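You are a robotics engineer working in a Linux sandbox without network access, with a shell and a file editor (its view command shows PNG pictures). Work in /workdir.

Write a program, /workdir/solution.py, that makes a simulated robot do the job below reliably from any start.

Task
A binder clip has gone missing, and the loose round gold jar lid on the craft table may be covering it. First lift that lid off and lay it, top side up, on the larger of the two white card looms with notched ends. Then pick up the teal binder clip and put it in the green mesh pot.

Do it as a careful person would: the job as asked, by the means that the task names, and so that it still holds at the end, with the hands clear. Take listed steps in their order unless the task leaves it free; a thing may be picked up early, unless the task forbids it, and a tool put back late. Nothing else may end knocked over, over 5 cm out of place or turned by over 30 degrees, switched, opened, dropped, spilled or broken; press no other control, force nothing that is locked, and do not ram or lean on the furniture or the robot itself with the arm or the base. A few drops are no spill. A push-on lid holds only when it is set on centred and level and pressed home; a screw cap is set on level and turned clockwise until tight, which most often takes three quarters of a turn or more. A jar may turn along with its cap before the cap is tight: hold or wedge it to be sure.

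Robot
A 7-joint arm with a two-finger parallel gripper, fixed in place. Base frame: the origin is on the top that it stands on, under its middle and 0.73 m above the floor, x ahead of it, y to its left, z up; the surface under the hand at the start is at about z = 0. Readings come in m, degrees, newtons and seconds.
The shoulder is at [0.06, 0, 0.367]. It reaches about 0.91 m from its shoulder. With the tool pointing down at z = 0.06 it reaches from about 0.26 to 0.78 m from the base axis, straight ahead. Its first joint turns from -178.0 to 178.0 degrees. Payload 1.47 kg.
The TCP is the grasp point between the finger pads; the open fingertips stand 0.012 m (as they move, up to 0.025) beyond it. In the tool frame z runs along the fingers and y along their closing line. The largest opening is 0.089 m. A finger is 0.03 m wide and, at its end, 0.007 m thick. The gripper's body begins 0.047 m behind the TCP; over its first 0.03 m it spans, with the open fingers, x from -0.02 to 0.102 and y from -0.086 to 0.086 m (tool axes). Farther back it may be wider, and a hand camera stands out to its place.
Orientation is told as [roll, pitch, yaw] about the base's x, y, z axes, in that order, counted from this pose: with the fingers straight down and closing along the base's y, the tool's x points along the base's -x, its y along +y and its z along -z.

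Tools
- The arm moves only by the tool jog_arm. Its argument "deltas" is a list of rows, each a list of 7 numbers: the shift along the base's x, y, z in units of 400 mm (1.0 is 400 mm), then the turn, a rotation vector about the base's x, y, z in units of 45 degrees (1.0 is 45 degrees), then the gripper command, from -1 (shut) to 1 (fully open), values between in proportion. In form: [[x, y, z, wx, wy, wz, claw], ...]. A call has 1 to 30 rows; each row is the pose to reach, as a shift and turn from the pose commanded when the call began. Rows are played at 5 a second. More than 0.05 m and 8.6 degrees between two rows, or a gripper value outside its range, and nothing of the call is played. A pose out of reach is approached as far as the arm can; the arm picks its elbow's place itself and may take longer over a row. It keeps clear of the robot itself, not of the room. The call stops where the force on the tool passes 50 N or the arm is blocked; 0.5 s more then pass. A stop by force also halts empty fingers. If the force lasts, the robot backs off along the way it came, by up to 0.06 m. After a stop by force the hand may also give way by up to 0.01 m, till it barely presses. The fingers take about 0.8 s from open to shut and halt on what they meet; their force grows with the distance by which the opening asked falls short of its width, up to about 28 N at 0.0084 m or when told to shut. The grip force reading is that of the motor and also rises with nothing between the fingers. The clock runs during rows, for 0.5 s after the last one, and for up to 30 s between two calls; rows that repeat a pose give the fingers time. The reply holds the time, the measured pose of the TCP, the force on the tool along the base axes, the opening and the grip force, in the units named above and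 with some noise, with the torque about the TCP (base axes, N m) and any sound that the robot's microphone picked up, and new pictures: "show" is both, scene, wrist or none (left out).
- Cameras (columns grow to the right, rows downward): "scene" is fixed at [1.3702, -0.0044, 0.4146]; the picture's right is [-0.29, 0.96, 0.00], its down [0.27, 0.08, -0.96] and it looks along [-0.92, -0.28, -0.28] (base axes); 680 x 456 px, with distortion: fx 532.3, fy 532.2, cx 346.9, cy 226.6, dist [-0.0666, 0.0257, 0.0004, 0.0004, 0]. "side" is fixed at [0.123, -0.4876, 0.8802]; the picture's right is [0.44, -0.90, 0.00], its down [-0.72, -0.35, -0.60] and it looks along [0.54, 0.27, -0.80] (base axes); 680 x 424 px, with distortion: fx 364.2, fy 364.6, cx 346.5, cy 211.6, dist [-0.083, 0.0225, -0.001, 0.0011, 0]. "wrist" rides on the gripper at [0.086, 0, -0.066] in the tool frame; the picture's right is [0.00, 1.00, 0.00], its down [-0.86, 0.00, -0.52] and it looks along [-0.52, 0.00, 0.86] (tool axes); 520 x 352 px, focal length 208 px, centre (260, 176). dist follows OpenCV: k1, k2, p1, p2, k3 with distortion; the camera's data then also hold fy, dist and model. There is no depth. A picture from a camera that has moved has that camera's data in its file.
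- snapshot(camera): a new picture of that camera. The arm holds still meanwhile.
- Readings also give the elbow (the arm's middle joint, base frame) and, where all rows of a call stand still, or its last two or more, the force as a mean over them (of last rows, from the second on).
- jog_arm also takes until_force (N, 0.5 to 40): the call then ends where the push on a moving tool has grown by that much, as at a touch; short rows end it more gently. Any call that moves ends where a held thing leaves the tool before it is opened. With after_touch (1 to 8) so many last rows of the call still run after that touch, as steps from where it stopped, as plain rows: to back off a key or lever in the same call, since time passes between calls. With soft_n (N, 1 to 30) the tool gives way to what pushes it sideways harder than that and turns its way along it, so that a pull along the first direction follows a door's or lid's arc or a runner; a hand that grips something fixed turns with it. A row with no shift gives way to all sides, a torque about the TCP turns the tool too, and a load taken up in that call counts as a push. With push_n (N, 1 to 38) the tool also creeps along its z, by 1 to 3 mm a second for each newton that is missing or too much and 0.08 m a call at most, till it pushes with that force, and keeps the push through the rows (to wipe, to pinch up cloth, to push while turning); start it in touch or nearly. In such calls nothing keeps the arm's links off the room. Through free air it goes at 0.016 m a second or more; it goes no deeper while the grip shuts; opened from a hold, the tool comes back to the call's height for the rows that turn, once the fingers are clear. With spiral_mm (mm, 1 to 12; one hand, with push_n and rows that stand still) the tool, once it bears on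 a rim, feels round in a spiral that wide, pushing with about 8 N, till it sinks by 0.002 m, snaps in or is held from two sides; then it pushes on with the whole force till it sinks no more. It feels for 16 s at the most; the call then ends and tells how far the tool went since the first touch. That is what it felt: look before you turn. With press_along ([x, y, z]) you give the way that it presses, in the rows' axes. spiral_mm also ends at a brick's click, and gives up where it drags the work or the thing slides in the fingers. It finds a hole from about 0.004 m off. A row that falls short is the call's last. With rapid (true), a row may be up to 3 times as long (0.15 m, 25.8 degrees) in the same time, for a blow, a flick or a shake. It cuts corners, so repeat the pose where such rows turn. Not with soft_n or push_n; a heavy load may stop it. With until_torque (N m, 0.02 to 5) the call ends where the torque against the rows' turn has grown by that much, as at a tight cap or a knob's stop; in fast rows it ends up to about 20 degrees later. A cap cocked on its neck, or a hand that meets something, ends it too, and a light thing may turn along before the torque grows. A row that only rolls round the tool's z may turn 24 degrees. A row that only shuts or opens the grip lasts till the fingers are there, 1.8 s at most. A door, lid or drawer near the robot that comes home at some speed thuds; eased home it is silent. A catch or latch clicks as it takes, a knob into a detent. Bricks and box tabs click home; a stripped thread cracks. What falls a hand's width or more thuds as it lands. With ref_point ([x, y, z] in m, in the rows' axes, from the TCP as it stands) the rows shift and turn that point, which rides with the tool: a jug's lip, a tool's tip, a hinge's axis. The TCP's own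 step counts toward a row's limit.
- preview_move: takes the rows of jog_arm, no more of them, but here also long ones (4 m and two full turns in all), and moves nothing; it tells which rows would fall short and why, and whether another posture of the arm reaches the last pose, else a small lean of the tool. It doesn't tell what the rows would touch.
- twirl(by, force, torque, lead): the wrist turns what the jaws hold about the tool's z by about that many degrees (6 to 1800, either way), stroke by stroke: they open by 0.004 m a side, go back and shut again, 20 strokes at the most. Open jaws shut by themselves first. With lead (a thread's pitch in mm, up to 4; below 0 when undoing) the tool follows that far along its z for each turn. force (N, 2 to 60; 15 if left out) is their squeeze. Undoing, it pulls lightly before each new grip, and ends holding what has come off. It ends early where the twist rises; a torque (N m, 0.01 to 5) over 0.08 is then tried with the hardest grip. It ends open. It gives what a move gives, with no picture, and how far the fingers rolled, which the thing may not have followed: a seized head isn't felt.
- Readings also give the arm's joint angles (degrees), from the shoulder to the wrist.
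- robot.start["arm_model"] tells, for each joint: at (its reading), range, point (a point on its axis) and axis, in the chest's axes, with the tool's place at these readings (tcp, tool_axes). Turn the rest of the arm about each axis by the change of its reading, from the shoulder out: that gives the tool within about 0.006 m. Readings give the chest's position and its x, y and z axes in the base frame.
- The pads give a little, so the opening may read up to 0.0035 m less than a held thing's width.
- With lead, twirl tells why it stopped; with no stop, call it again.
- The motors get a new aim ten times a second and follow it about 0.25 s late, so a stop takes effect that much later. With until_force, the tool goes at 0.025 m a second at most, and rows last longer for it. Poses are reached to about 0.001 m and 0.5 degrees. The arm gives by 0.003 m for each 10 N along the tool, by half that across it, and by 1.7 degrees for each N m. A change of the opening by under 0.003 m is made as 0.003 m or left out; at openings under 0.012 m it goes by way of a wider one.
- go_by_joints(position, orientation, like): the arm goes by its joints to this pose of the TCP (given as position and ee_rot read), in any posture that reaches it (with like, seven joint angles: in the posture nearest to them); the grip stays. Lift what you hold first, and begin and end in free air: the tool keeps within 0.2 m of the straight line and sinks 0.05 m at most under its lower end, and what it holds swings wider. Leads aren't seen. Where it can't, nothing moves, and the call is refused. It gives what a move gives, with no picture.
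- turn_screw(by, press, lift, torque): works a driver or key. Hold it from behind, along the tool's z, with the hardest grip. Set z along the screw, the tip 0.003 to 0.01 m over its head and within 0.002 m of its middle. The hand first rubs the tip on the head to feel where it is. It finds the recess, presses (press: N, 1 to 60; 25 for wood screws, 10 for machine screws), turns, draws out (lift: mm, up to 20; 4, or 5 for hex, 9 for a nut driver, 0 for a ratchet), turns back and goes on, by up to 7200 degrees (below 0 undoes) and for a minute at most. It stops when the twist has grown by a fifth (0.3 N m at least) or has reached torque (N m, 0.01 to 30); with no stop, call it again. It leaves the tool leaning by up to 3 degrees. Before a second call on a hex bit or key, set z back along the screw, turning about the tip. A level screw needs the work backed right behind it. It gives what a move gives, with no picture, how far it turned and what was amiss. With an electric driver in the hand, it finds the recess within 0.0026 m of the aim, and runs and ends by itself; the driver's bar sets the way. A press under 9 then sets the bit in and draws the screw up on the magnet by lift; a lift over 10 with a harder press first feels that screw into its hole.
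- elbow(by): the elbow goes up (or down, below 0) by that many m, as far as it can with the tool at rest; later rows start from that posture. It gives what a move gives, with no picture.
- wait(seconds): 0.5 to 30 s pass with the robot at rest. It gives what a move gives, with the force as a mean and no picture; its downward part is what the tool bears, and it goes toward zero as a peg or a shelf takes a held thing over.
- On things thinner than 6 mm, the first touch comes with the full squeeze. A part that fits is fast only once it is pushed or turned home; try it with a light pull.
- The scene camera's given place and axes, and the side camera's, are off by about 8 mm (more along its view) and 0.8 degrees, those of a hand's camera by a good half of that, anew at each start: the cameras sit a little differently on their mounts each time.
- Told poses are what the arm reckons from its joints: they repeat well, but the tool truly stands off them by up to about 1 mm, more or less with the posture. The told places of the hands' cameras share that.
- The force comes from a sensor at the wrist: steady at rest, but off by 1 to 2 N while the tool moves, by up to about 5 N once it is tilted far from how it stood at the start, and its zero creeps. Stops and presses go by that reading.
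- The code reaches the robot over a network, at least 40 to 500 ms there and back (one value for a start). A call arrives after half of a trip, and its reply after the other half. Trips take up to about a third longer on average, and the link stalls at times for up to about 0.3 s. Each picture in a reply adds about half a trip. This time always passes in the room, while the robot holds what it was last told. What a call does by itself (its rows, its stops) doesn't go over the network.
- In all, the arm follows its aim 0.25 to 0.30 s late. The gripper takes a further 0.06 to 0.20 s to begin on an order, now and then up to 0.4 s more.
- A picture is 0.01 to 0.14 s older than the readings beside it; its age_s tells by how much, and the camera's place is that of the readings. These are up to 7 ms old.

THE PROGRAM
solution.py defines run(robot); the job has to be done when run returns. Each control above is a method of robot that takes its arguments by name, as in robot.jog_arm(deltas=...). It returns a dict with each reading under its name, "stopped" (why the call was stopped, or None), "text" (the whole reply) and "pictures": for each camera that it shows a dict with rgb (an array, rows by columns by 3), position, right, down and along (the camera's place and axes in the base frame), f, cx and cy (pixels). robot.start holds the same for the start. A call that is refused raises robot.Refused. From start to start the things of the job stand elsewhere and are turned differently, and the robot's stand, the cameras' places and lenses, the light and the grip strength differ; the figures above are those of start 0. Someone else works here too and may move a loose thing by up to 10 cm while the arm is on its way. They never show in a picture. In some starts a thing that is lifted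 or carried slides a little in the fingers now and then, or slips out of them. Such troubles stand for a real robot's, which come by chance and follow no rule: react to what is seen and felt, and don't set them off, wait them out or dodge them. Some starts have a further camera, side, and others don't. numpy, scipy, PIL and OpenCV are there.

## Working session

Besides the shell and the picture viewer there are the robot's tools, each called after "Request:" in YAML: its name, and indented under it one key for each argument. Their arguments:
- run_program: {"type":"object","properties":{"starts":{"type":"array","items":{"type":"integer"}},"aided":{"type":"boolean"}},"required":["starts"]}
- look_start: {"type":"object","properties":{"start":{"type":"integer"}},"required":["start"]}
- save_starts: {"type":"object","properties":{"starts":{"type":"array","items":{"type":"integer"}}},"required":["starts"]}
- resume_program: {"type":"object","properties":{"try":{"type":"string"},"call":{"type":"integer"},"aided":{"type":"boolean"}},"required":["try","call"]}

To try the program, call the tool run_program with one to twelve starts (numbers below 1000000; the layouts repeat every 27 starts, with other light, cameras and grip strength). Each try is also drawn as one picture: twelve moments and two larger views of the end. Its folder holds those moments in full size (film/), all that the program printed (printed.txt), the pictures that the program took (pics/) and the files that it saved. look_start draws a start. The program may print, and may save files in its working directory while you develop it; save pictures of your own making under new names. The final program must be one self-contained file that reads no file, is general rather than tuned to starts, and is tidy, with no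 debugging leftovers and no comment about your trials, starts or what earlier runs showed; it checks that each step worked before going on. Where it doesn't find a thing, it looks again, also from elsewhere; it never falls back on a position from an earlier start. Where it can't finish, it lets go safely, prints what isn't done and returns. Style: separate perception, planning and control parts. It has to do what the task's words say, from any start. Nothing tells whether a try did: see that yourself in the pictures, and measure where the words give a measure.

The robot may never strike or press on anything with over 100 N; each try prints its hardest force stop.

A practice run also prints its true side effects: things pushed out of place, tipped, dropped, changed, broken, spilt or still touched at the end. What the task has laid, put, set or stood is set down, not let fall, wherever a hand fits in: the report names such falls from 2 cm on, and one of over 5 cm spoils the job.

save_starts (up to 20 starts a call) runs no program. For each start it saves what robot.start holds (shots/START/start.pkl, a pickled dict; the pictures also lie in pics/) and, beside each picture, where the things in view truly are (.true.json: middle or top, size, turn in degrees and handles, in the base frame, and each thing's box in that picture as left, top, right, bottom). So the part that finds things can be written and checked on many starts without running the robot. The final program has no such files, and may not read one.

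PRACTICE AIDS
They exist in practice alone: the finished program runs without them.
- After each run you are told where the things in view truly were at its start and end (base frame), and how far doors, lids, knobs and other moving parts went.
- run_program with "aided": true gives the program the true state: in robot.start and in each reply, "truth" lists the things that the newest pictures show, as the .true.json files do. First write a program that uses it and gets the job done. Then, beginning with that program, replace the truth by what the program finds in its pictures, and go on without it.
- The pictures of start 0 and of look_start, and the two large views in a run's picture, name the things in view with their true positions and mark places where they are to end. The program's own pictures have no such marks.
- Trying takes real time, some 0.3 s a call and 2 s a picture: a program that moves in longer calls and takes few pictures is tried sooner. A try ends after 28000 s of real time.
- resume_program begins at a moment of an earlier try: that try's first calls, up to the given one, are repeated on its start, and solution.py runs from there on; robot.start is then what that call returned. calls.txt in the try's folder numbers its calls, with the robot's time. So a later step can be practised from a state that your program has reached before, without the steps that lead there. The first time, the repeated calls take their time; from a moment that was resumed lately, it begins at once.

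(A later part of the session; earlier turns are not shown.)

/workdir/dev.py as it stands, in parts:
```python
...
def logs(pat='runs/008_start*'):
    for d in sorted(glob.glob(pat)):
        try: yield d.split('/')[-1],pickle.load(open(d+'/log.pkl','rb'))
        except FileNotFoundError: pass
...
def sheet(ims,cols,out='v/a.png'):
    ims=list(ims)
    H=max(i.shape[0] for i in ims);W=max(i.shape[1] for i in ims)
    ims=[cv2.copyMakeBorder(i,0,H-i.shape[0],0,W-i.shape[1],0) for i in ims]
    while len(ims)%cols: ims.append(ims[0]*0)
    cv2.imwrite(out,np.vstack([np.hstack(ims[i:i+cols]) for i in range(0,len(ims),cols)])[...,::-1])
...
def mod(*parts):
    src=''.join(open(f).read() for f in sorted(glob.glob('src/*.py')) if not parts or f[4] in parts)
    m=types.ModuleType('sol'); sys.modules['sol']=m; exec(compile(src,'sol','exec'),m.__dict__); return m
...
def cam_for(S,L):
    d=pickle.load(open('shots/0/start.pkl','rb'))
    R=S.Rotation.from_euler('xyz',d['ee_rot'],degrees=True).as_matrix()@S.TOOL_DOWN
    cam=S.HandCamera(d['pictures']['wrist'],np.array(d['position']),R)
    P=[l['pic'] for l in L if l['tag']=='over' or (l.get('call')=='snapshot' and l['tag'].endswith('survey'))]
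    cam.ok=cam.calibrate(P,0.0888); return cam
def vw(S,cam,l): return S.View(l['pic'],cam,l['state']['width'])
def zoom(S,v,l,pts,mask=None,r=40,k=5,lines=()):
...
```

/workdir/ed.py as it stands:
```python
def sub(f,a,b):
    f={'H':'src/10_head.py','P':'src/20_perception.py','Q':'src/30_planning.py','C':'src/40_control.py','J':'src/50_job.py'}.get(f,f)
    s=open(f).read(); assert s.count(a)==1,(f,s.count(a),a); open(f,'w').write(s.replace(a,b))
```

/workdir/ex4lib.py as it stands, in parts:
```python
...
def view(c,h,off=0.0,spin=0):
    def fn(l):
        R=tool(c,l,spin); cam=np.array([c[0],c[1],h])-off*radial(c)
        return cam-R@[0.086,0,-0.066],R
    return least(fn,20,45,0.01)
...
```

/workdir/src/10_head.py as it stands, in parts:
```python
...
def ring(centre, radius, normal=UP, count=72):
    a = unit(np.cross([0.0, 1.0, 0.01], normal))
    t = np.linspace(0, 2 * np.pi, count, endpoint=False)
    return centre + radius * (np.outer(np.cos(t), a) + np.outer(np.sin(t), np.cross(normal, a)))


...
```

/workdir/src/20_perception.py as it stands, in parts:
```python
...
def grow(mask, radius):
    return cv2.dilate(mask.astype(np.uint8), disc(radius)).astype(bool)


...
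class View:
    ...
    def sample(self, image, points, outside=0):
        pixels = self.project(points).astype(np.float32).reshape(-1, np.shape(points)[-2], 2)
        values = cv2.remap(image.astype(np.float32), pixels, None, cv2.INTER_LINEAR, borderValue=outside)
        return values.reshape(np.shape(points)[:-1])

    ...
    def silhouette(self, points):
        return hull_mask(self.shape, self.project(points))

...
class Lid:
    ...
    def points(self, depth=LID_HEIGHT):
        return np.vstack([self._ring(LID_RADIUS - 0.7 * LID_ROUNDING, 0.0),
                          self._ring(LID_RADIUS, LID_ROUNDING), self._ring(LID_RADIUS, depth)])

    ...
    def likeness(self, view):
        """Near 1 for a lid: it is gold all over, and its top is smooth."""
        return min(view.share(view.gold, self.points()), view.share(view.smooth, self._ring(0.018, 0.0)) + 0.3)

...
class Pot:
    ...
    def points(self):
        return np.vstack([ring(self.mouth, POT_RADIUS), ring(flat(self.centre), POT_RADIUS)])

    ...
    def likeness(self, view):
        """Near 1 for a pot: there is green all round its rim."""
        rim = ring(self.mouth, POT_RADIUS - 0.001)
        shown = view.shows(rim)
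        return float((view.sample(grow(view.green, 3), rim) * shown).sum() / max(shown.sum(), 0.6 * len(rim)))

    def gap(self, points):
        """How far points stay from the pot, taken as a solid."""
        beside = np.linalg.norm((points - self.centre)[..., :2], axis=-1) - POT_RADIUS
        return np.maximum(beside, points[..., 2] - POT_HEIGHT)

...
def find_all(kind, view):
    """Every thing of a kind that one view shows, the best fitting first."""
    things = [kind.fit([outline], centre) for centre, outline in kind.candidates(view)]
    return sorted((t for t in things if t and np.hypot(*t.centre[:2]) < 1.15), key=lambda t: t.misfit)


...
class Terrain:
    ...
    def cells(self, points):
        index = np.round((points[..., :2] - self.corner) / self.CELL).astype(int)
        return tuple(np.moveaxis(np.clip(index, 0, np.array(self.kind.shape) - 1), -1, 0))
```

```bash
cd /workdir && sed -n 245,292p src/20_perception.py && cat src/30_planning.py
```

```text
    normal: np.ndarray
    misfit: float = 0.0

    @property
    def tilt(self):
        return angle_between(self.normal, UP)

    def _ring(self, radius, depth):
        return ring(self.centre + (LID_HEIGHT / 2 - depth) * self.normal, radius, self.normal, 36)

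    def points(self, depth=LID_HEIGHT):
        return np.vstack([self._ring(LID_RADIUS - 0.7 * LID_ROUNDING, 0.0),
                          self._ring(LID_RADIUS, LID_ROUNDING), self._ring(LID_RADIUS, depth)])

    def extent(self):
        return self.points()

    def likeness(self, view):
        """Near 1 for a lid: it is gold all over, and its top is smooth."""
        return min(view.share(view.gold, self.points()), view.share(view.smooth, self._ring(0.018, 0.0)) + 0.3)

    @staticmethod
    def candidates(view):
        for blob in blobs(grow(shrink(view.gold, 1), 1), 80):
            centre, long, short, _ = top_outline(view, blob, 0.02)
            beside_green = (view.green & grow(blob, 3)).sum() > 0.06 * blob.sum()
            if 0.036 < long < 0.11 and short > 0.028 and solidity(blob) > 0.6 and not beside_green:
                yield centre, Outline(view, blob, view.glint | view.dazzled)

    @staticmethod
    def fit(outlines, near):
        def lid_at(p):
            return Lid(p[:3], unit(np.array([p[3], p[4], 1.0])))

        values, misfit = fit_shape(outlines, lambda p: (lid_at(p).points(0.7 * LID_HEIGHT), lid_at(p).points()),
                                   [near[0], near[1], 0.012, 0, 0], [0.03, 0.03, 0.008, 0.4, 0.4])
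        lid = lid_at(values)
        lid.misfit = misfit
        return lid if misfit < 0.0013 and -0.002 < lid.centre[2] < 0.06 else None


@dataclass
class Pot:
    NAME, LIKENESS = "pot", 0.6

    centre: np.ndarray
    misfit: float = 0.0



# ======================================================================================
# Planning
# ======================================================================================

SHOULDER = np.array([0.06, 0.0, 0.367])
UPPER_ARM, FOREARM, FOREARM_SKEW = 0.2977, 0.3512, 12.7
WRIST_BEHIND, WRIST_ASIDE = 0.2468, 0.076
TRAVEL_HEIGHT = POT_HEIGHT + 0.05           # at this TCP height the whole hand clears the pot
MAY_BE_MOVED = 0.10                         # how far someone may shift a loose thing


def bearing(point):
    return azimuth(point - SHOULDER)


def radius_of(point):
    return np.linalg.norm((point - SHOULDER)[..., :2], axis=-1)


@dataclass
class Pose:
    position: np.ndarray
    axes: np.ndarray

    def to_base(self, points):
        return self.position + points @ self.axes.T

    def to_tool(self, points):
        return (points - self.position) @ self.axes

    def raised(self, by):
        return Pose(self.position + by * UP, self.axes)

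    def at_least(self, height):
        return self.raised(max(height - self.position[2], 0.0))

    def angle_to(self, other):
        return float(np.degrees(Rotation.from_matrix(other.axes @ self.axes.T).magnitude()))

    @property
    def _wrist(self):
        """From the shoulder to the wrist joint."""
        fingers = self.axes[:, 2]
        wrist = self.position - WRIST_BEHIND * fingers - SHOULDER
        return wrist - WRIST_ASIDE * unit(wrist - (wrist @ fingers) * fingers)

    @property
    def reachable(self):
        return 0.16 < np.linalg.norm(self._wrist) < UPPER_ARM + FOREARM - 0.004

    @property
    def easy(self):
        """Reachable with the wrist bent well away from straight, where it may flip."""
        if not self.reachable:
            return False
        wrist, fingers = self._wrist, self.axes[:, 2]
        stretch = np.linalg.norm(wrist)
        droop = np.arccos((FOREARM ** 2 + stretch ** 2 - UPPER_ARM ** 2) / (2 * FOREARM * stretch))
        lean = np.arctan2(fingers @ unit(flat(wrist)), -fingers[2])
        return 90 - FOREARM_SKEW - np.degrees(droop - np.arcsin(wrist[2] / stretch) + lean) > 13

    @property
    def spin(self):
        """How far the wrist is rolled from having the camera on the side away from the robot."""
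        return angle_between(self.axes[:, 1], heading(bearing(self.position) - 90))

    def _leaned(self):
        side = heading(bearing(self.position) - 90)
        return (Pose(self.position, turn(side, lean) @ self.axes) for lean in sorted(range(-60, 60), key=abs))

    def leaned_into_reach(self):
        return next((pose for pose in self._leaned() if pose.reachable), self)

    def eased(self):
        return next((pose for pose in self._leaned() if pose.easy), self)


def tool_axes(front, lean):
    """The fingers point down and lean toward a heading, and the camera is on that side too."""
    out, c, s = heading(front), np.cos(np.radians(lean)), np.sin(np.radians(lean))
    return np.column_stack([c * out + s * UP, heading(front - 90), s * out - c * UP])


def blend_axes(start, goal, share, position):
    """An orientation between those of two poses, counted from the arm's own bearing."""
    a, b = (turn(UP, -bearing(pose.position)) @ pose.axes for pose in (start, goal))
    change = Rotation.from_matrix(b @ a.T).as_rotvec()
    return turn(UP, bearing(position)) @ Rotation.from_rotvec(share * change).as_matrix() @ a


def hand_points(opening):
    """Points that fill the hand, in the tool frame."""
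    fingers, body, camera = hand_parts(opening)
    points = []
    for parts, spacing in ((fingers, 0.006), (body + camera, 0.014)):
        for first, last in parts:
            for x0, x1, y0, y1, z in np.linspace(first, last, int(abs(first[4] - last[4]) / spacing) + 2):
                points += [(x, y, z) for x in np.linspace(x0, x1, int((x1 - x0) / spacing) + 2)
                           for y in np.linspace(y0, y1, int((y1 - y0) / spacing) + 2)]
    return np.array(points)


def view_pose(target, inward=0.03, aside=0.0, height=TRAVEL_HEIGHT, best_lean=20):
    """The pose with the TCP at a height and the camera as nearly over a target as the arm allows."""
    camera = target - inward * heading(bearing(target)) + aside * heading(bearing(target) + 90)
    places = (flat(SHOULDER) + radius * heading(bearing(camera)) + height * UP
              for radius in np.arange(max(radius_of(camera), 0.38), 0.0, -0.02))
    leans = [tool_axes(bearing(camera), lean) for lean in sorted(range(-10, 37), key=lambda a: abs(a - best_lean))]
    poses = (Pose(place - flat(axes @ CAMERA_MOUNT), axes) for place in places for axes in leans)
    return next(pose for pose in poses if pose.easy)


def sweep_poses(bearings, radius, height):
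    return [view_pose(SHOULDER + radius * heading(b), 0.0, height=height, best_lean=28) for b in bearings]


def travel_path(start, goal):
    """Straight up, round the robot above everything on the table, and straight down."""
    first, last = start.at_least(TRAVEL_HEIGHT), goal.at_least(TRAVEL_HEIGHT)
    ends = [(bearing(p.position), radius_of(p.position), p.position[2]) for p in (first, last)]
    path = [first.leaned_into_reach()]
    for share in np.linspace(0, 1, int(abs(ends[1][0] - ends[0][0]) / 12) + 3)[1:]:
        angle, radius, height = (1 - share) * np.array(ends[0]) + share * np.array(ends[1])
        position = flat(SHOULDER) + radius * heading(angle) + height * UP
        path.append(Pose(position, blend_axes(first, last, share, position)).eased())
    return path + [goal]


class Clearance:
    """Scores poses of the hand against the terrain."""

    def __init__(self, terrain):
        self.terrain, self.heights = terrain, terrain.heights()

    def cost(self, pose, hand, floor):
        """Infinite if the arm, the table or the pot rules the pose out, else how tight a fit it is."""
        if not pose.reachable or pose.spin > 140:
            return np.inf
        points = pose.to_base(hand)
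        gap = self.terrain.pot.gap(points).min()
        if gap < 0.007 or points[hand[:, 2] < -0.045, 2].min() < floor + 0.008:
            return np.inf
        depth = self.heights[self.terrain.cells(points)] - np.maximum(points[:, 2], LOOM_THICKNESS)
        return float(np.clip(depth / 0.02, 0, 1).sum()) + 1200 * max(0.025 - gap, 0.0) + 16 * (not pose.easy)


@dataclass
class Grip:
    """One way for the fingers to take a thing."""
    centre: np.ndarray          # of the place to squeeze, on the surface under it
    front: float                # heading of the camera's side; the fingers close across it
    width: float
    opening: float
    bite: float                 # height over the fingers' lowest corner at which the pads should bear
    slack: float                # room left under the shut fingers
    hover: float                # height from which to take the last look
    cost: float

    def pose(self, lean):
        """The open hand, touching the surface, with the thing in the middle of what the pads cover."""
        axes, slope = tool_axes(self.front, lean), np.tan(np.radians(max(abs(lean), 0.01)))
        side = 1.0 if lean >= 0 else -1.0
        lead = (min(self.bite / slope, 2 * FINGER_HALF_WIDTH) - self.bite * slope) / 2
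        corner = np.array([-side * FINGER_HALF_WIDTH, 0.0, fingertip(self.width)])
        position = self.centre - side * lead * heading(self.front) - axes @ corner
        return Pose(position, axes).raised(-self.finger_drop(axes))

    def finger_drop(self, axes):
        """How far the fingertips sink while they shut."""
        return (fingertip(self.opening) - fingertip(self.width)) * axes[2, 2]


def lid_grips(lid):
    """Across any diameter; a tilted lid is best taken across its level one."""
    floor = max(lid.points()[:, 2].min(), 0.0)
    for offset in range(0, 360, 10):
        yield Grip(flat(lid.centre) + floor * UP, azimuth(lid.normal) + offset, 2 * LID_RADIUS,
                   2 * LID_RADIUS + 0.014, bite=0.008, slack=0.002, hover=0.045,
                   cost=2.0 * max(lid.tilt - 5, 0) * np.sin(np.radians(offset)) ** 2)


def clip_grips(clip):
    """Best across the width of the body; squeezed from other sides, it turns until it is held."""
    for offset in range(0, 360, 15):
        front, askew = clip.yaw + offset, abs(np.sin(np.radians(offset)))
        across = (clip.extent() - clip.centre) @ heading(front + 90)
        centre = flat(clip.centre) + (across.max() + across.min()) / 2 * heading(front + 90)
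        width = float(np.ptp(across))
        yield Grip(centre + max(clip.base, 0.0) * UP, front, width, width + 0.015,
                   bite=0.0035, slack=0.0007, hover=0.03, cost=10.0 * (askew > 0.01) + 20.0 * askew)


def tumbled_clip_grips(clip):
    """From any side, with room for the handles wherever they point."""
    for front in range(0, 360, 15):
        yield Grip(flat(clip.centre), front, CLIP_WIDTH, CLIP_DEPTH + 2 * CLIP_HANDLE + 0.012,
                   bite=0.006, slack=0.001, hover=0.045, cost=0.0)


GRIPS = {Lid: lid_grips, Clip: clip_grips, TumbledClip: tumbled_clip_grips}


def plan_grasp(thing, terrain, failed):
    """The best grip on a thing, and its pose. Headings that have failed are avoided."""
    clearance, options = Clearance(terrain), []
    for grip in GRIPS[type(thing)](thing):
        hand = np.vstack([hand_points(grip.opening + 0.002), hand_points(grip.width)])
        cost = grip.cost + 15.0 * sum(heading(grip.front) @ heading(front) > 0.9 for front in failed)
        for lean in range(-48, 61, 2):
            pose = grip.pose(lean)
            strain = 0.1 * abs(lean - 8) + 0.04 * pose.spin
            blind = terrain.pot.hides(grip.centre, pose.raised(grip.hover).to_base(CAMERA_MOUNT))
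            options.append((cost + strain + 4.0 * blind + clearance.cost(pose, hand, grip.centre[2]) / 2, grip, pose))
    cost, grip, pose = min(options, key=lambda option: option[0])
    return (grip, pose) if np.isfinite(cost) else (None, None)


def plan_set_down(held, load, opening, spot, terrain):
    """The pose that stands the load on a spot, turned only about the vertical from how it is held."""
    clearance, hand, options = Clearance(terrain), hand_points(opening), []
    for angle in range(-180, 180, 10):
        axes = turn(UP, angle) @ held.axes
        hanging = load @ axes.T
        pose = Pose(spot - flat(hanging.mean(axis=0)) - hanging[:, 2].min() * UP, axes)
        options.append((clearance.cost(pose, hand, spot[2]) + 0.06 * abs(angle) + 0.03 * pose.spin, pose))
    cost, pose = min(options, key=lambda option: option[0])
    return pose if np.isfinite(cost) else None


def plan_release(pot, load, opening):
    """The pose that takes the load deepest into the pot, coming straight down clear of the rim."""
    points = np.vstack([hand_points(opening), load])
    shifts = np.outer(np.arange(-0.025, 0.025, 0.001), heading(bearing(pot.centre)))
    for lean in sorted(range(-10, 60, 2), key=lambda a: abs(a - 4)):
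        axes = tool_axes(bearing(pot.centre), lean)
        placed = points @ axes.T + shifts[:, None]
        over_rim = np.linalg.norm(placed[..., :2], axis=-1) > POT_RADIUS - 0.003
        heights = ndimage.maximum_filter1d(-np.where(over_rim, placed[..., 2], 1.0).min(axis=1), 7)
        best = np.argmin(ndimage.gaussian_filter1d(heights, 1.5))
        pose = Pose(pot.mouth + shifts[best] + heights[best] * UP, axes)
        if pose.easy and pose.at_least(TRAVEL_HEIGHT).easy:
            return pose
    return None


def cheapest_route(cost, start, goal):
    """Dijkstra's shortest way over a grid of costs, as rows of cell indices."""
    index = np.arange(cost.size).reshape(cost.shape)
    pairs = [(index[:-1], index[1:], 1.0), (index[:, :-1], index[:, 1:], 1.0),
             (index[:-1, :-1], index[1:, 1:], 2 ** 0.5), (index[:-1, 1:], index[1:, :-1], 2 ** 0.5)]
    a, b = (np.concatenate([pair[i].ravel() for pair in pairs]) for i in (0, 1))
    lengths = np.concatenate([np.full(pair[0].size, pair[2]) for pair in pairs])
    graph = sparse.csr_matrix((lengths * (cost.flat[a] + cost.flat[b]), (a, b)), shape=(cost.size, cost.size))
    _, towards_goal = dijkstra(graph, directed=False, indices=index[goal], return_predecessors=True)
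    route = [index[start]]
    while route[-1] != index[goal]:
        route.append(towards_goal[route[-1]])
    return np.column_stack(np.unravel_index(route, cost.shape))


def carry_path(terrain, start, goal, load, opening):
    """A way that keeps the load low over clear ground, where a slip does least harm."""
    stride = 3
    cell, places = stride * terrain.CELL, terrain.points[::stride, ::stride]
    heights = ndimage.maximum_filter(terrain.heights(), stride)[::stride, ::stride]
    heights[terrain.pot.gap(places) < MAY_BE_MOVED] = POT_HEIGHT

    # The TCP height that each place needs, for a hand that may be turned any way round.
    points = np.vstack([hand_points(opening), load])
    points = np.vstack([points @ start.axes.T, points @ goal.axes.T])
    spread = np.linalg.norm(points[:, :2], axis=1) + cell / 2
    distance = cell * np.hypot(*np.mgrid[-15:16, -15:16])
    underside = np.where(spread >= distance[..., None], points[:, 2], 1.0).min(axis=-1)
    needed = ndimage.grey_dilation(heights, structure=-underside) + 0.018

    risky = terrain.cluttered + 3.0 * ~terrain.top
    clutter = ndimage.gaussian_filter(risky, 0.03 / terrain.CELL)[::stride, ::stride]
    stretch = np.maximum(np.abs(radius_of(places) - 0.55) - 0.13, 0.0)
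    ends = [tuple(i // stride for i in terrain.cells(pose.position + cell / 3)) for pose in (start, goal)]
    route = cheapest_route(1 + 30 * (needed - needed.min()) + 6 * clutter + 30 * stretch, *ends)

    track = np.vstack([flat(start.position), places[tuple(route[1:-1].T)], flat(goal.position)])
    track[1:-1] = ndimage.uniform_filter1d(track, 3, axis=0)[1:-1]
    along = np.concatenate([[0.0], np.cumsum(np.linalg.norm(np.diff(track, axis=0), axis=1))])
    lowest = needed[tuple(i // stride for i in terrain.cells(track + cell / 3))]
    lowest[0], lowest[-1] = max(lowest[0], start.position[2]), max(lowest[-1], goal.position[2])
    track[:, 2] = (lowest - 1.5 * np.abs(along[:, None] - along)).max(axis=1)
    shares = along / along[-1] if along[-1] else np.linspace(0, 1, len(along))
    between = [Pose(p, blend_axes(start, goal, share, p)).eased() for p, share in zip(track[1:-1], shares[1:-1])]
    return [Pose(track[0], start.axes).leaned_into_reach(), *between, Pose(track[-1], goal.axes).leaned_into_reach()]
```

```bash
cd /workdir && cat src/40_control.py src/50_job.py
```

```text
# ======================================================================================
# Control
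# ======================================================================================

class Setback(Exception):
    """A step did not work out, and may be tried again."""


class Arm:
    """Moves the arm through poses and works the fingers."""

    ROWS_PER_CALL, SHIFT_UNIT, TURN_UNIT = 30, 0.4, 45.0

    def __init__(self, robot):
        self.robot, self.reading = robot, robot.start
        self.opening = FULL_OPENING
        self.holding = False

    @property
    def pose(self):
        turned = Rotation.from_euler("xyz", self.reading["ee_rot"], degrees=True).as_matrix()
        return Pose(np.array(self.reading["position"], float), turned @ TOOL_DOWN)

    @property
    def width(self):
        return self.reading["width"]

    def picture(self):
        return self.robot.snapshot(camera="wrist")["pictures"]["wrist"]

    def take_posture(self, pose):
        """Go to a pose by the joints, with the elbow up and the wrist unrolled."""
        angles = Rotation.from_matrix(pose.axes @ TOOL_DOWN).as_euler("xyz", degrees=True)
        try:
            self.reading = self.robot.go_by_joints(position=pose.position.tolist(), orientation=angles.tolist(),
                                                   like=[bearing(pose.position), 0, 0, 100, 0, 50, 0])
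        except self.robot.Refused:
            self.travel(pose)

    def untwist(self):
        """If the elbow has swung far aside or the wrist has flipped, go up and set them right."""
        joints = self.reading["joint angles"]
        if max(abs(joints[2]), abs(joints[4])) > 75 or joints[5] < 0:
            pose = view_pose(self.pose.position, height=0.3)
            self.travel(pose)
            self.take_posture(pose)

    def follow(self, path, step=0.03):
        """Go through poses in free air."""
        stopped = self._play(self._subdivide(path, step))
        if stopped:
            raise Setback(f"the arm was stopped ({stopped})")

    def travel(self, goal):
        self.follow(travel_path(self.pose, goal))

    def feel(self, goal, step=0.005):
        """Go slowly to a pose, or until the hand or its load touches something. True at a touch."""
        return bool(self._play(self._subdivide([goal], step), until_force=2.0))

    def touch_down(self, expected):
        """Come down gently until a surface is felt. Gives how much higher than expected that was."""
        if self.pose.position[2] > expected.position[2] + 0.008:
            self.feel(expected.raised(0.007))
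        for _ in range(2):
            self.feel(expected.raised(-0.018), step=0.002)
            excess = self.pose.position[2] - expected.position[2]
            if excess < 0.004:
                break
        return excess

    def set_opening(self, opening):
        self.opening, self.holding = min(opening, FULL_OPENING), False
        self._jog([np.zeros(6)] * 2)

    def shut(self, least, most):
        """Shut the fingers and check that they stop at a width that suits the thing."""
        self.set_opening(0.0)
        self.holding = self.width > 0.0015
        if not least < self.width < most:
            raise Setback(f"the fingers shut to {1000 * self.width:.0f} mm")

    def _subdivide(self, path, step):
        """Poses evenly spread along a path, near enough to each other for one row each."""
        path = [self.pose] + list(path)
        rows = np.cumsum([0.0] + [max(np.linalg.norm(b.position - a.position) / step, a.angle_to(b) / 6.0, 1e-6)
                                  for a, b in zip(path, path[1:])])
        poses = []
        for row in np.linspace(0, rows[-1], int(np.ceil(rows[-1])) + 1)[1:]:
            i = min(np.searchsorted(rows, row), len(path) - 1)
            a, b, share = path[i - 1], path[i], (row - rows[i - 1]) / (rows[i] - rows[i - 1])
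            change = Rotation.from_rotvec(share * Rotation.from_matrix(b.axes @ a.axes.T).as_rotvec())
            poses.append(Pose(a.position + share * (b.position - a.position), change.as_matrix() @ a.axes))
        return poses

    def _play(self, poses, **options):
        """Play poses as rows. Gives the reason if a call was stopped."""
        for first in range(0, len(poses), self.ROWS_PER_CALL):
            batch, now = poses[first:first + self.ROWS_PER_CALL], self.pose
            stopped = self._jog([np.concatenate([
                (pose.position - now.position) / self.SHIFT_UNIT,
                Rotation.from_matrix(pose.axes @ now.axes.T).as_rotvec(degrees=True) / self.TURN_UNIT])
                for pose in batch], **options)
            if self.holding and (self.width < 0.001 or "left the tool" in (stopped or "")):
                self.holding = False
                raise Setback("the thing slipped out of the fingers")
            if stopped:
                return stopped
            if np.linalg.norm(self.pose.position - batch[-1].position) > 0.008:
                raise Setback("the arm fell short of a pose")
        return None

    def _jog(self, moves, **options):
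        claw = 2 * self.opening / FULL_OPENING - 1
        try:
            self.reading = self.robot.jog_arm(deltas=[[*map(float, move), float(claw)] for move in moves], **options)
        except self.robot.Refused as refusal:
            raise Setback(f"a move was refused ({refusal})") from refusal
        return self.reading["stopped"]


# ======================================================================================
# The job
# ======================================================================================

class GiveUp(Exception):
    """The job cannot be finished."""


class Lookout:
    """Takes the hand camera to where things can be seen, and keeps track of them."""

    SWEEPS = (((20, -20, -60, -100), 0.58, 0.34),                   # bearings, radius, height
              ((-105, -80, -55, -30, -5, 20, 45), 0.72, 0.24),
              ((50, 15, -20, -55, -90), 0.42, 0.24))
    SIDES = ((0.03, 0.05), (0.01, -0.05), (0.07, -0.02), (-0.03, 0.0))      # camera inward, aside

    def __init__(self, arm):
        self.arm = arm
        self.camera = HandCamera(arm.reading["pictures"]["wrist"], arm.pose.position, arm.pose.axes)
        self.terrain = Terrain()
        self.overview = []
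        self.last_seen = {}         # where each kind of thing was last seen or held
        self.loom = None

    def look(self, pose=None):
        if pose:
            self.arm.travel(pose)
        view = View(self.arm.picture(), self.camera, self.arm.width)
        if self.terrain.pot:
            self.sight_pot(view)
        if not self.arm.holding:
            self.terrain.add(view)
        return view

    def sight_pot(self, view):
        """Renew the pot's place if a view shows it well."""
        pot = measure(Pot, [view], self.terrain.pot.centre, MAY_BE_MOVED + 0.04)
        in_sight = pot is not None and pot.likeness(view) > Pot.LIKENESS
        if in_sight:
            self.note(pot)
        return in_sight

    def note(self, thing):
        self.last_seen[thing.NAME] = thing.centre
        if isinstance(thing, Pot):
            self.terrain.pot = thing

    def survey(self):
        """Look over the table, calibrate the camera on the way, and find the pot."""
        self.arm.take_posture(sweep_poses(*self.SWEEPS[0])[0])
        pictures = []
        for sweep in self.SWEEPS:
            for pose in sweep_poses(*sweep):
                self.arm.travel(pose)
                pictures.append(self.arm.picture())
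            if self.camera.calibrate(pictures, self.arm.width):
                break
        self.overview = [View(picture, self.camera, self.arm.width) for picture in pictures]
        pots = [(pot.likeness(view), pot) for view in self.overview for pot in find_all(Pot, view)]
        likeness, pot = max(pots, key=lambda found: found[0], default=(0.0, None))
        if likeness > 0.3:
            self.note(pot)
        for view in self.overview:
            self.terrain.add(view)
        if self.terrain.pot is None:
            self.find(Pot)

    def search(self, hint):
        """Lists of views, from around the likeliest place outward to the whole table."""
        if hint is None:
            yield self.overview
        else:
            yield [self.look(view_pose(hint, *self.SIDES[0]))]
            yield [self.look(view_pose(hint, height=0.24))]
            for angle in range(0, 360, 90):
                yield [self.look(view_pose(hint + 0.09 * heading(bearing(hint) + angle), inward=0.0))]
        for sweep in self.SWEEPS:
            yield [self.look(pose) for pose in sweep_poses(*sweep) if self.terrain.is_on_table(pose.position)]

    def find(self, *kinds):
        """Find a thing and measure it from close by. Gives the thing and the views that it fits."""
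        hint, inspected = self.last_seen.get(kinds[0].NAME), {kind: [] for kind in kinds}
        for views in self.search(hint):
            for thing, view in (found for kind in kinds for found in self.candidates(kind, views, hint)):
                places = inspected[type(thing)]
                if sum(np.linalg.norm(flat(thing.centre - place)) < 0.03 for place in places) < 2:
                    places.append(thing.centre)
                    close = len(views) == 1 and np.linalg.norm(view.position - thing.centre) < 0.27
                    found = self.inspect(type(thing), thing.centre, view if close else None)
                    if found:
                        self.note(found[0])
                        return found
        raise GiveUp(f"the {kinds[0].NAME} was not found")

    def candidates(self, kind, views, hint):
        """What may be a thing of this kind, each with its view, the likeliest first."""
        found = [(thing, view) for view in views for thing in find_all(kind, view) if self.is_plausible(thing)]
        return sorted(found, key=lambda f: -f[0].likeness(f[1]) if hint is None else np.linalg.norm(f[0].centre - hint))

    def is_plausible(self, thing):
        """Things are on the table, and a mere speck can be the clip only where there was none before."""
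        is_new = not isinstance(thing, TumbledClip) or self.terrain.was_clear(thing.centre)
        return is_new and self.terrain.is_on_table(thing.centre)

    def inspect(self, kind, place, view):
        """Look at a place from several sides, until two close views agree. One does for the pot."""
        views, sightings = [], 0
        for side in self.SIDES:
            if views or view is None:
                view = self.look(view_pose(place, *side))
            seen = [t.centre for t in find_all(kind, view)
                    if np.linalg.norm(flat(t.centre - place)) < 0.13 and self.is_plausible(t)]
            sightings += bool(seen)
            if views and not sightings:
                break
            place = min(seen, key=lambda centre: np.linalg.norm(centre - place), default=place)
            pairs = [[other, view] for other in views if np.linalg.norm(other.position - view.position) > 0.04]
            for group in [[view]] if kind is Pot else pairs:
                thing = measure(kind, group, place, 0.03)
                if thing and max(map(thing.likeness, group)) > kind.LIKENESS and self.is_plausible(thing):
                    return thing, group
            views.append(view)
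        return None

    def find_loom(self):
        """The large loom, with a view of the whole of it."""
        found = self.loom and self.measure_card(self.loom, MAY_BE_MOVED + 0.03)
        found = found or next(filter(None, self.large_looms()), None)
        if not found:
            raise GiveUp("the large card loom was not found")
        self.loom = found[0]
        return found

    def large_looms(self):
        """Inspect the large white cards in turn; gives the measurement of each that has notches."""
        for views in self.search(None):
            inspected = []
            for card in sorted((card for view in views for card in Loom.cards(view)), key=lambda c: -c.area):
                is_new = all(other.margin(card.centre) < 0 for other in inspected)
                if is_new and card.is_large and self.terrain.is_on_table(card.ends()):
                    inspected.append(card)
                    yield self.is_notched(card) and self.measure_card(card, 0.04)

    def is_notched(self, card):
        for end in card.ends():
            view = self.look(view_pose(end, inward=0.02))
            if any(c.notches > 0.033 and card.margin(c.centre) > 0 for c in Loom.cards(view)):
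                return True
        return False

    def measure_card(self, card, radius):
        for height, inward in ((0.22, 0.04), (0.30, 0.06)):
            view = self.look(view_pose(card.centre, inward, height=height))
            for seen in sorted(Loom.cards(view), key=lambda c: np.linalg.norm(c.centre - card.centre)):
                same_size = np.abs(np.sort(seen.size) - np.sort(card.size)).max() < 0.02
                if same_size and np.linalg.norm(seen.centre - card.centre) < radius:
                    return seen, view
        return None

    def confirms(self, pot):
        """Whether a look from here confirms the pot's place. If the pot is not in sight, it is found anew."""
        if self.sight_pot(self.look()):
            return np.linalg.norm(self.terrain.pot.centre - pot.centre) < 0.004
        self.find(Pot)
        return False

    def lid_is_on_loom(self):
        lid, _ = self.find(Lid)
        return self.find_loom()[0].carries(lid)

    def clip_is_in_pot(self):
        for aside in (0.0, 0.015):
            pot, _ = self.find(Pot)
            view = self.look(view_pose(pot.centre, 0.0, aside))
            if self.terrain.pot.holds_clip(view):
                return True
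        return False


@dataclass
class Held:
    name: str
    outline: np.ndarray         # in the tool frame
    taken_at: Pose


class Job:
    """The steps of the job, each with its checks."""

    ATTEMPTS = 7

    def __init__(self, robot):
        self.arm = Arm(robot)
        self.lookout = Lookout(self.arm)
        self.terrain = self.lookout.terrain
        self.held = None
        self.failed = []            # (place, heading) of grips that did not work
        self.clip_was_lifted = False
        self.lid_done = self.clip_done = False

    def line_up(self, thing, views):
        """Bring the open hand over a thing. Gives the grip and the pose to take it in."""
        arm = self.arm
        self.terrain.add(views[-1], target=thing.extent())
        failed = [front for place, front in self.failed if np.linalg.norm(place - thing.centre) < 0.015]
        grip, pose = plan_grasp(thing, self.terrain, failed)
        if grip is None:
            raise Setback(f"the {thing.NAME} lies where the hand cannot get at it")
        self.failed.append((thing.centre, grip.front))
        arm.untwist()
        arm.travel(pose.at_least(TRAVEL_HEIGHT).leaned_into_reach())
        arm.set_opening(grip.opening)
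        if arm.feel(pose.raised(grip.hover)):
            raise Setback("the hand met something on its way down")
        return grip, pose

    def correction(self, thing, views):
        """By how much a last look, from between the fingers, corrects a thing's place."""
        view = self.lookout.look()
        seen = measure(type(thing), [*views, view], thing.centre, 0.015)
        if seen and seen.likeness(view) > thing.LIKENESS - 0.2:
            return flat(seen.centre - thing.centre)
        if self.terrain.pot.hides(thing.centre, view.position) or view.share(view.dazzled, thing.points()) > 0.3:
            return np.zeros(3)
        raise Setback(f"the {thing.NAME} is not seen between the fingers")

    def pick(self, thing, views):
        """Grasp a thing and lift it a little."""
        arm = self.arm
        grip, pose = self.line_up(thing, views)
        shift = self.correction(thing, views)
        pose = Pose(pose.position + shift, pose.axes)
        arm.follow([pose.raised(grip.hover)])
        if arm.touch_down(pose) > 0.009:
            raise Setback("the fingers came down on something")
        grasp = arm.pose.raised(grip.finger_drop(pose.axes) + grip.slack)
        self.held = Held(thing.NAME, grasp.to_tool(thing.extent() + shift), grasp)
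        arm.follow([grasp])
        arm.shut(*thing.HELD_WIDTHS)
        arm.follow([grasp.raised(0.02)], step=0.01)
        self.failed.clear()

    def carry(self, goal):
        self.arm.follow(carry_path(self.terrain, self.arm.pose, goal, self.held.outline, self.arm.width), step=0.02)

    def release(self, opening):
        """Open the fingers, and remember where they were when they last had the thing."""
        self.lookout.last_seen[self.held.name] = flat(self.arm.pose.to_base(self.held.outline).mean(axis=0))
        self.held = None
        self.arm.set_opening(opening)

    def let_go(self):
        """Put back whatever is held, and raise the empty hand clear of everything."""
        arm = self.arm
        with suppress(Setback):
            if arm.holding:
                if np.linalg.norm(flat(arm.pose.position - self.held.taken_at.position)) > 0.01:
                    self.carry(self.held.taken_at.raised(0.02))
                arm.touch_down(self.held.taken_at)
        with suppress(Setback):
            if self.held:
                self.release(arm.width + 0.012)
            arm.follow([arm.pose.at_least(TRAVEL_HEIGHT).leaned_into_reach()])
            arm.untwist()

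    def lay_lid_on_loom(self):
        arm, lookout = self.arm, self.lookout
        lid, views = lookout.find(Lid)
        loom, view = lookout.find_loom()
        spot = loom.free_spot(view, lid)
        lookout.last_seen.setdefault(Clip.NAME, lid.centre)
        self.pick(lid, views)
        opening = arm.width + 0.014
        goal = plan_set_down(arm.pose, self.held.outline, opening, spot, self.terrain)
        if goal is None:
            raise Setback("the hand cannot get at the loom")
        self.carry(goal.raised(0.015))
        if arm.touch_down(goal) > 0.012:
            raise Setback("the lid came down on something")
        self.release(opening)
        if not lookout.lid_is_on_loom():
            raise Setback("the lid does not lie flat on the loom")

    def put_clip_in_pot(self):
        arm, lookout = self.arm, self.lookout
        if self.clip_was_lifted and lookout.clip_is_in_pot():
            return
        self.pick(*lookout.find(Clip, TumbledClip))
        self.clip_was_lifted = True
        if not Clip.shows_at(lookout.look(), arm.pose.to_base(self.held.outline)):
            raise Setback("the fingers hold something other than the binder clip")
        opening = arm.width + 0.006
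        if not any(self.lower_into_pot(opening) for _ in range(6)):
            raise Setback("the hand does not get into the pot")
        self.release(opening)
        if not lookout.clip_is_in_pot():
            raise Setback("the binder clip is not seen in the pot")

    def lower_into_pot(self, opening):
        """Take the held thing as deep into the pot as the hand fits. False if the aim was off."""
        arm, pot = self.arm, self.terrain.pot
        goal = plan_release(pot, self.held.outline, opening)
        if goal is None:
            raise Setback("the pot is out of reach")
        self.carry(goal.at_least(TRAVEL_HEIGHT))
        if not self.lookout.confirms(pot):
            return False
        if arm.feel(goal, step=0.004):
            arm.follow([arm.pose.raised(0.004)])
        if arm.pose.position[2] < goal.position[2] + 0.016 and pot.stands_in(self.lookout.look()):
            return True
        arm.follow([arm.pose.at_least(TRAVEL_HEIGHT)])
        return False

    def persist(self, step):
        """Try a step until its own checks pass."""
        for _ in range(self.ATTEMPTS):
            try:
                return step()
            except Setback as setback:
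                print(f"Setback: {setback}.")
                self.let_go()
        raise GiveUp("too many attempts have failed")

    def do(self):
        self.persist(self.lookout.survey)
        self.persist(self.lay_lid_on_loom)
        self.lid_done = True
        self.persist(self.put_clip_in_pot)
        self.clip_done = True
        self.lid_done = self.persist(self.lookout.lid_is_on_loom)
        if not self.lid_done:
            self.persist(self.lay_lid_on_loom)
            self.lid_done = True

    def report(self):
        for done, step in ((self.lid_done, "lay the lid on the large loom"),
                           (self.clip_done, "put the binder clip in the pot")):
            print(f"{'Done' if done else 'Not done'}: {step}.")


def run(robot):
    job = Job(robot)
    try:
        job.do()
    except GiveUp as reason:
        print(f"Giving up: {reason}.")
    finally:
        job.let_go()
        job.report()
```

```bash
cd /workdir && cat build.sh hook.py ed.py dev.py lv.py pv.py t19.py; ls; ls runs | tr '\n' ' '
```

```text
#!/bin/sh
if [ "$1" = dev ]; then cat src/*.py $2 hook.py > solution.py; else cat src/*.py > solution.py; fi
python -c "import ast;ast.parse(open('solution.py').read())"; wc -l solution.py


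# ---- dev hook ----
import pickle as _pk, traceback as _tb, time as _time
_run=run
class _Rec:
    def __init__(s,r): s.r=r; s.start=r.start; s.Refused=r.Refused; s.log=[]; s.last=r.start; s.notes=[]
    def __getattr__(s,n):
        def f(**kw):
            import sys
            res=getattr(s.r,n)(**kw)
            fr=sys._getframe(1); st=[]
            while fr and len(st)<8: st.append(fr.f_code.co_name); fr=fr.f_back
            st=[x for x in st if x not in('_jog','_play','picture','persist','do','run','<genexpr>','<listcomp>','<module>')][::-1]
            e=dict(call=n,tag='/'.join(st),truth=res.get('truth'))
            if n=='snapshot': e.update(cam=kw['camera'],pic=res['pictures'][kw['camera']])
            else: s.last=res; e.update(rows=len(kw.get('deltas',[])))
            e['state']={k:v for k,v in s.last.items() if k not in('pictures','truth','text','arm_model')}
            s.log.append(e); return res
        return f
def run(robot):
    rec=_Rec(robot); g=globals()
    def spy(name):
        fn=g[name]
        def w(*a,**k):
            t=_time.process_time(); r=fn(*a,**k)
            rec.log.append(dict(call='fn',tag=name,res=repr(r)[:600],cpu=_time.process_time()-t,path=[p.position for p in r] if name=='carry_path' else None,kind=a[0].kind.copy() if name=='carry_path' else None)); return r
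        g[name]=w
    for n in ('plan_grasp','plan_set_down','plan_release','carry_path'): spy(n)
    np.set_printoptions(precision=4,suppress=True)
    try: _run(rec)
    finally: _pk.dump(rec.log,open('log.pkl','wb'))
def sub(f,a,b):
    f={'H':'src/10_head.py','P':'src/20_perception.py','Q':'src/30_planning.py','C':'src/40_control.py','J':'src/50_job.py'}.get(f,f)
    s=open(f).read(); assert s.count(a)==1,(f,s.count(a),a); open(f,'w').write(s.replace(a,b))
import pickle,glob,numpy as np,cv2
def logs(pat='runs/008_start*'):
    for d in sorted(glob.glob(pat)):
        try: yield d.split('/')[-1],pickle.load(open(d+'/log.pkl','rb'))
        except FileNotFoundError: pass
def tr(l,n):
    for t in l['truth'] or []:
        if t['name']==n: return t
def sheet(ims,cols,out='v/a.png'):
    ims=list(ims)
    H=max(i.shape[0] for i in ims);W=max(i.shape[1] for i in ims)
    ims=[cv2.copyMakeBorder(i,0,H-i.shape[0],0,W-i.shape[1],0) for i in ims]
    while len(ims)%cols: ims.append(ims[0]*0)
    cv2.imwrite(out,np.vstack([np.hstack(ims[i:i+cols]) for i in range(0,len(ims),cols)])[...,::-1])
import types,sys
def mod(*parts):
    src=''.join(open(f).read() for f in sorted(glob.glob('src/*.py')) if not parts or f[4] in parts)
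    m=types.ModuleType('sol'); sys.modules['sol']=m; exec(compile(src,'sol','exec'),m.__dict__); return m
def camera_for(S,name,L):
    d=pickle.load(open('shots/0/start.pkl','rb'))
    R=S.Rotation.from_euler('xyz',d['ee_rot'],degrees=True).as_matrix()@S.TOOL_DOWN
    cam=S.HandCamera(d['pictures']['wrist'],np.array(d['position']),R)
    ok=cam.calibrate([l['pic'] for l in L if l['tag']=='over'],0.0889)
    return cam,ok
def cam_for(S,L):
    d=pickle.load(open('shots/0/start.pkl','rb'))
    R=S.Rotation.from_euler('xyz',d['ee_rot'],degrees=True).as_matrix()@S.TOOL_DOWN
    cam=S.HandCamera(d['pictures']['wrist'],np.array(d['position']),R)
    P=[l['pic'] for l in L if l['tag']=='over' or (l.get('call')=='snapshot' and l['tag'].endswith('survey'))]
    cam.ok=cam.calibrate(P,0.0888); return cam
def vw(S,cam,l): return S.View(l['pic'],cam,l['state']['width'])
def zoom(S,v,l,pts,mask=None,r=40,k=5,lines=()):
    c=v.project(pts).mean(0).round().astype(int); im=l['pic']['rgb']
    M=np.float32([[k,0,k*(r-c[0])+(k-1)/2],[0,k,k*(r-c[1])+(k-1)/2]])
    z=cv2.warpAffine(im,M,(2*r*k,2*r*k),flags=cv2.INTER_NEAREST)
    if mask is not None:
        m=cv2.warpAffine(mask.astype(np.uint8),M,(2*r*k,2*r*k),flags=cv2.INTER_NEAREST)
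        cv2.drawContours(z,cv2.findContours(m,cv2.RETR_LIST,cv2.CHAIN_APPROX_NONE)[0],-1,(255,0,255),1)
    for p in (pts,)+tuple(lines):
        q=(v.project(p)@M[:,:2].T+M[:,2]).round().astype(np.int32); cv2.polylines(z,[cv2.convexHull(q)],True,(255,0,0),1)
    return z
import sys,re
from dev import *
# lv.py run [from to] [pics i,j,..]
name,L=next(logs('runs/'+sys.argv[1]))
a,b=(int(sys.argv[2]),int(sys.argv[3])) if len(sys.argv)>3 else (0,9999)
K={}
for i,l in enumerate(L):
    ch=''
    for t in l.get('truth') or []:
        if t['name'] in('lid','binder clip','hook pot','large card loom'):
            o=K.get(t['name'])
            if o is None or np.abs(np.subtract(o['centre'],t['centre'])).max()>0.0025 or abs(o['tilt']-t['tilt'])>3: ch+=' *%s %s y%.0f t%.0f'%(t['name'].split()[-1],t['centre'],t['yaw'],t['tilt']); K[t['name']]=t
    if not a<=i<=b: continue
    if l['call']=='fn':
        r=re.sub(r'\s+',' ',l['res']); r=re.sub(r'axes=array\(.*?\)\)|array|np.float64','',r); r=re.sub(r'(\d\.\d{4})\d+',r'\1',r)
        print(i,'  fn',l['tag'],'%.1fs'%l['cpu'],r[:150] if l['tag']!='carry_path' else '')
    elif l['call']=='snapshot': print(i,'  PIC',l['tag'],ch)
    else:
        s=l['state']; print(i,'%.0f'%s['t'],'/'.join(l['tag'].split('/')[-2:]),l['rows'],[round(x*1000) for x in s['position']],[round(x) for x in s['ee_rot']],'w%.1f'%(s['width']*1000),'F%.0f'%np.linalg.norm(s['contact_force']),(s['stopped'] or '')[:25],ch)
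import sys
from dev import *
name,L=next(logs('runs/'+sys.argv[1])); ims=[]
for i in map(int,sys.argv[3:]):
    im=L[i]['pic']['rgb'].copy(); cv2.putText(im,str(i),(5,20),0,0.7,(255,255,0),2); ims.append(im)
sheet(ims,int(sys.argv[2]))
from cache import *
import sys
S=mod(); np.set_printoptions(precision=2,suppress=True,linewidth=200)
R=[];held=[];st=[];ims=[]
for rn,L in logs(sys.argv[1]):
    cam=cam_for(S,L); seen=set(); T=S.Terrain(); tum=[]
    for i,l in enumerate(L):
        if l.get('call')!='snapshot': continue
        key=tuple(np.round(l['pic']['position']/0.02))+(l['state']['grasp_force']>5,)
        if key in seen: continue
        seen.add(key); v=vw(S,cam,l); t=tr(l,'binder clip'); p=tr(l,'hook pot')
        if p: T.pot=S.Pot(np.array(p['centre']))
        if l['state']['grasp_force']>5:
            if t and l['state']['width']>0.003 and l['tag'].endswith('put_clip_in_pot/look'): held.append(int(((v.teal|v.dull_teal)&S.grow(v.silhouette(np.array([t['centre']]*3)),22)).sum()))
            if p and 0.07<l['state']['position'][2]<0.11 and 'lower' in l['tag']: st.append(round(v.share(v.green|v.teal,S.ring(S.flat(p['centre']),0.04)),2))
            continue
        T.add(v)
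        if i==8: ims.append(np.dstack([T.wood*255,T.top*150,T.once_clear*255]).astype(np.uint8)[::-1,::-1])
        if l['pic']['position'][2]>0.35: continue
        for th in S.find_all(S.Clip,v):
            if np.linalg.norm(th.centre-v.position)>0.28: continue
            real=bool(t and np.linalg.norm((th.centre-t['centre'])[:2])<0.03); R.append((real,th.likeness(v)))
            if not real and R[-1][1]>0.55 or real and R[-1][1]<0.6: print('  clip',real,rn,i,th.centre,round(R[-1][1],2))
        for th in S.find_all(S.TumbledClip,v):
            real=bool(t and np.linalg.norm((th.centre-t['centre'])[:2])<0.03)
            if real and t['tilt']>60 and t['tilt']<120: print('  on end',rn,i,(th.centre-t['centre'])*1000,round(th.likeness(v),2),T.was_clear(th.centre))
            if not real and T.was_clear(th.centre) and T.is_on_table(th.centre): tum.append((i,tuple(th.centre[:2].round(2).tolist()),round(float(th.likeness(v)),2)))
    print(rn,'false specks',len(tum),[x for x in tum if x[2]>0.55])
R=np.array(R,float)
for k in (1,0): print(k,(R[:,0]==k).sum(),np.percentile(R[R[:,0]==k,1],[0,5,25,50,95,100]))
print('held',held); print('stands',st); sheet(ims[:10],5)
build.sh
cache.py
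crop.py
dev.py
ed.py
ex1.py
ex2.py
ex3.py
ex4.py
ex4lib.py
ex5.py
ex6.py
hook.py
lib0.py
lv.py
mont.py
ortho.py
pics
pv.py
runs
sheet.py
shots
solution.py
src
start0
t1.py
t10.py
t11.py
t12.py
t13.py
t14.py
t15.py
t16.py
t17.py
t18.py
t19.py
t2.py
t3.py
t4.py
t5.py
t6.py
t7.py
t8.py
t9.py
v
003_start3 004_start3 005_start3 006_start3 007_start3 008_start0 008_start1 008_start2 008_start4 008_start5 008_start6 009_start0 010_start1 010_start2 011_start1 011_start3 011_start4 011_start5 011_start6 011_start7 012_start10 012_start11 012_start12 012_start4 012_start8 012_start9 013_start13 013_start14 013_start15 013_start9 
```

```bash
cd /workdir && cat > /tmp/e.py <<'EOF'
from ed import sub
sub('P','''        return (around & (view.table | view.white | view.green)).sum() / max(around.sum(), 1)''',
'''        return (around & (view.table | view.white)).sum() / max(around.sum(), 1)''')
sub('P','''        behind_pot = grow(view.silhouette(self.pot.points()), 3) if self.pot else False
        self.wood |= view.sample(view.surely_table, self.points) > 0.5
        self.once_clear |= view.sample(np.isin(kind, (self.TABLE, self.CARD)) | behind_pot, self.points) > 0.5
        kind[behind_pot] = self.UNSEEN
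''','''        if self.pot:
            kind[grow(view.silhouette(self.pot.points()), 3)] = self.UNSEEN
            self.once_clear |= self.pot.gap(self.points) < 0.04
        self.once_clear |= view.sample(np.isin(kind, (self.TABLE, self.CARD)), self.points) > 0.5
        self.wood |= view.sample(view.surely_table, self.points) > 0.5
''')
sub('P','''        return self.once_clear[self.cells(ring(place, 0.006))].mean() > 0.7''',
'''        return self.once_clear[self.cells(np.vstack([ring(place, r) for r in (0.003, 0.007)]))].mean() > 0.8''')
EOF
PYTHONPATH=. python /tmp/e.py && cat cache.py && time python t19.py 'runs/01[23]*'
```

```text
from dev import *
def closeviews(S,pat,kind,name,maxd=0.36):
    out=[]
    for rn,L in logs(pat):
        cam=cam_for(S,L); seen=set()
        for i,l in enumerate(L):
            if l.get('call')!='snapshot': continue
            t=tr(l,name)
            if not t or (l['state']['grasp_force']>5 and name!='hook pot'): continue
            p=l['pic']['position']
            if np.linalg.norm(p-np.array(t['centre']))>maxd: continue
            key=tuple(np.round(p/0.01))+tuple(t['centre'])
            if key in seen: continue
            seen.add(key); v=vw(S,cam,l)
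            c=[o for c,o in kind.candidates(v) if np.linalg.norm((c-t['centre'])[:2])<0.04]
            out.append((rn,i,l,t,v,c[0] if c else None))
    return out
012_start10 false specks 11 [(79, (0.88, -0.27), 0.69), (81, (0.88, -0.27), 0.73)]
012_start11 false specks 0 []
012_start12 false specks 2 []
012_start4 false specks 11 [(75, (0.59, 0.0), 1.0), (266, (0.73, 0.08), 0.81), (268, (0.83, -0.27), 0.73), (268, (0.6, -0.04), 0.8)]
  clip True 012_start8 67 [ 0.82 -0.06  0.01] 0.55
012_start8 false specks 0 []
  on end 012_start9 108 [-5.52 -2.52 -0.5 ] 0.87 True
  on end 012_start9 125 [-6.92 -4.02 -0.5 ] 0.95 True
  on end 012_start9 129 [-4.79 -1.96 -0.5 ] 0.75 True
  on end 012_start9 131 [-7.33 -3.77 -0.5 ] 0.92 True
  on end 012_start9 133 [-5.8  -4.75 -0.5 ] 0.96 True
  on end 012_start9 135 [-6.82 -1.47 -0.5 ] 0.94 True
  on end 012_start9 137 [-6.43 -3.14 -0.5 ] 0.68 True
  clip False 012_start9 150 [ 0.85 -0.28  0.01] 0.59
012_start9 false specks 3 []
  clip False 013_start13 24 [ 0.85 -0.28  0.01] 0.58
013_start13 false specks 1 [(22, (0.93, -0.31), 1.0)]
013_start14 false specks 3 [(22, (0.19, -0.93), 1.0), (22, (0.18, -0.93), 1.0), (28, (0.71, 0.09), 0.62)]
013_start15 false specks 0 []
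  clip False 013_start9 24 [ 0.85 -0.28  0.01] 0.58
013_start9 false specks 2 [(18, (0.18, -0.93), 0.77), (24, (0.66, -0.14), 0.95)]
1 23 [0.55 0.62 0.8  0.85 0.88 0.89]
0 12 [0.06 0.22 0.4  0.49 0.59 0.59]
held [736, 671, 819, 176, 743, 854, 822, 793, 783, 0]
stands [np.float64(0.92), np.float64(0.81), np.float64(0.93), np.float64(0.91), np.float64(0.88), np.float64(0.92)]
real	0m15.078s
user	0m16.183s
sys	0m0.312s
```

```bash
cd /workdir && cat > t20.py <<'EOF'
from cache import *
import sys
S=mod(); ims=[]
want={'012_start10':[79],'012_start4':[75,266,268],'013_start13':[22],'013_start14':[22,28],'013_start9':[18,24],'012_start9':[108,137]}
for rn,L in logs('runs/01[23]*'):
    if rn not in want: continue
    cam=cam_for(S,L)
    for i in want[rn]:
        l=L[i]; v=vw(S,cam,l)
        for th in S.find_all(S.TumbledClip,v):
            if th.likeness(v)>0.6 and (np.linalg.norm(th.centre[:2]-[0.88,-0.27])<0.06 or th.likeness(v)>0.75 or rn=='012_start9'):
                z=zoom(S,v,l,th.points(),v.teal|v.dull_teal,r=40,k=3); cv2.putText(z,f"{rn[4:]} {i} {th.centre[:2].round(2)}",(2,12),0,0.4,(255,255,0),1); cv2.putText(z,"%.2f d%.2f"%(th.likeness(v),np.linalg.norm(th.centre-v.position)),(2,26),0,0.4,(255,255,0),1); ims.append(z)
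sheet(ims[:24],6)
EOF
python t20.py
```

```text
(no output)
```

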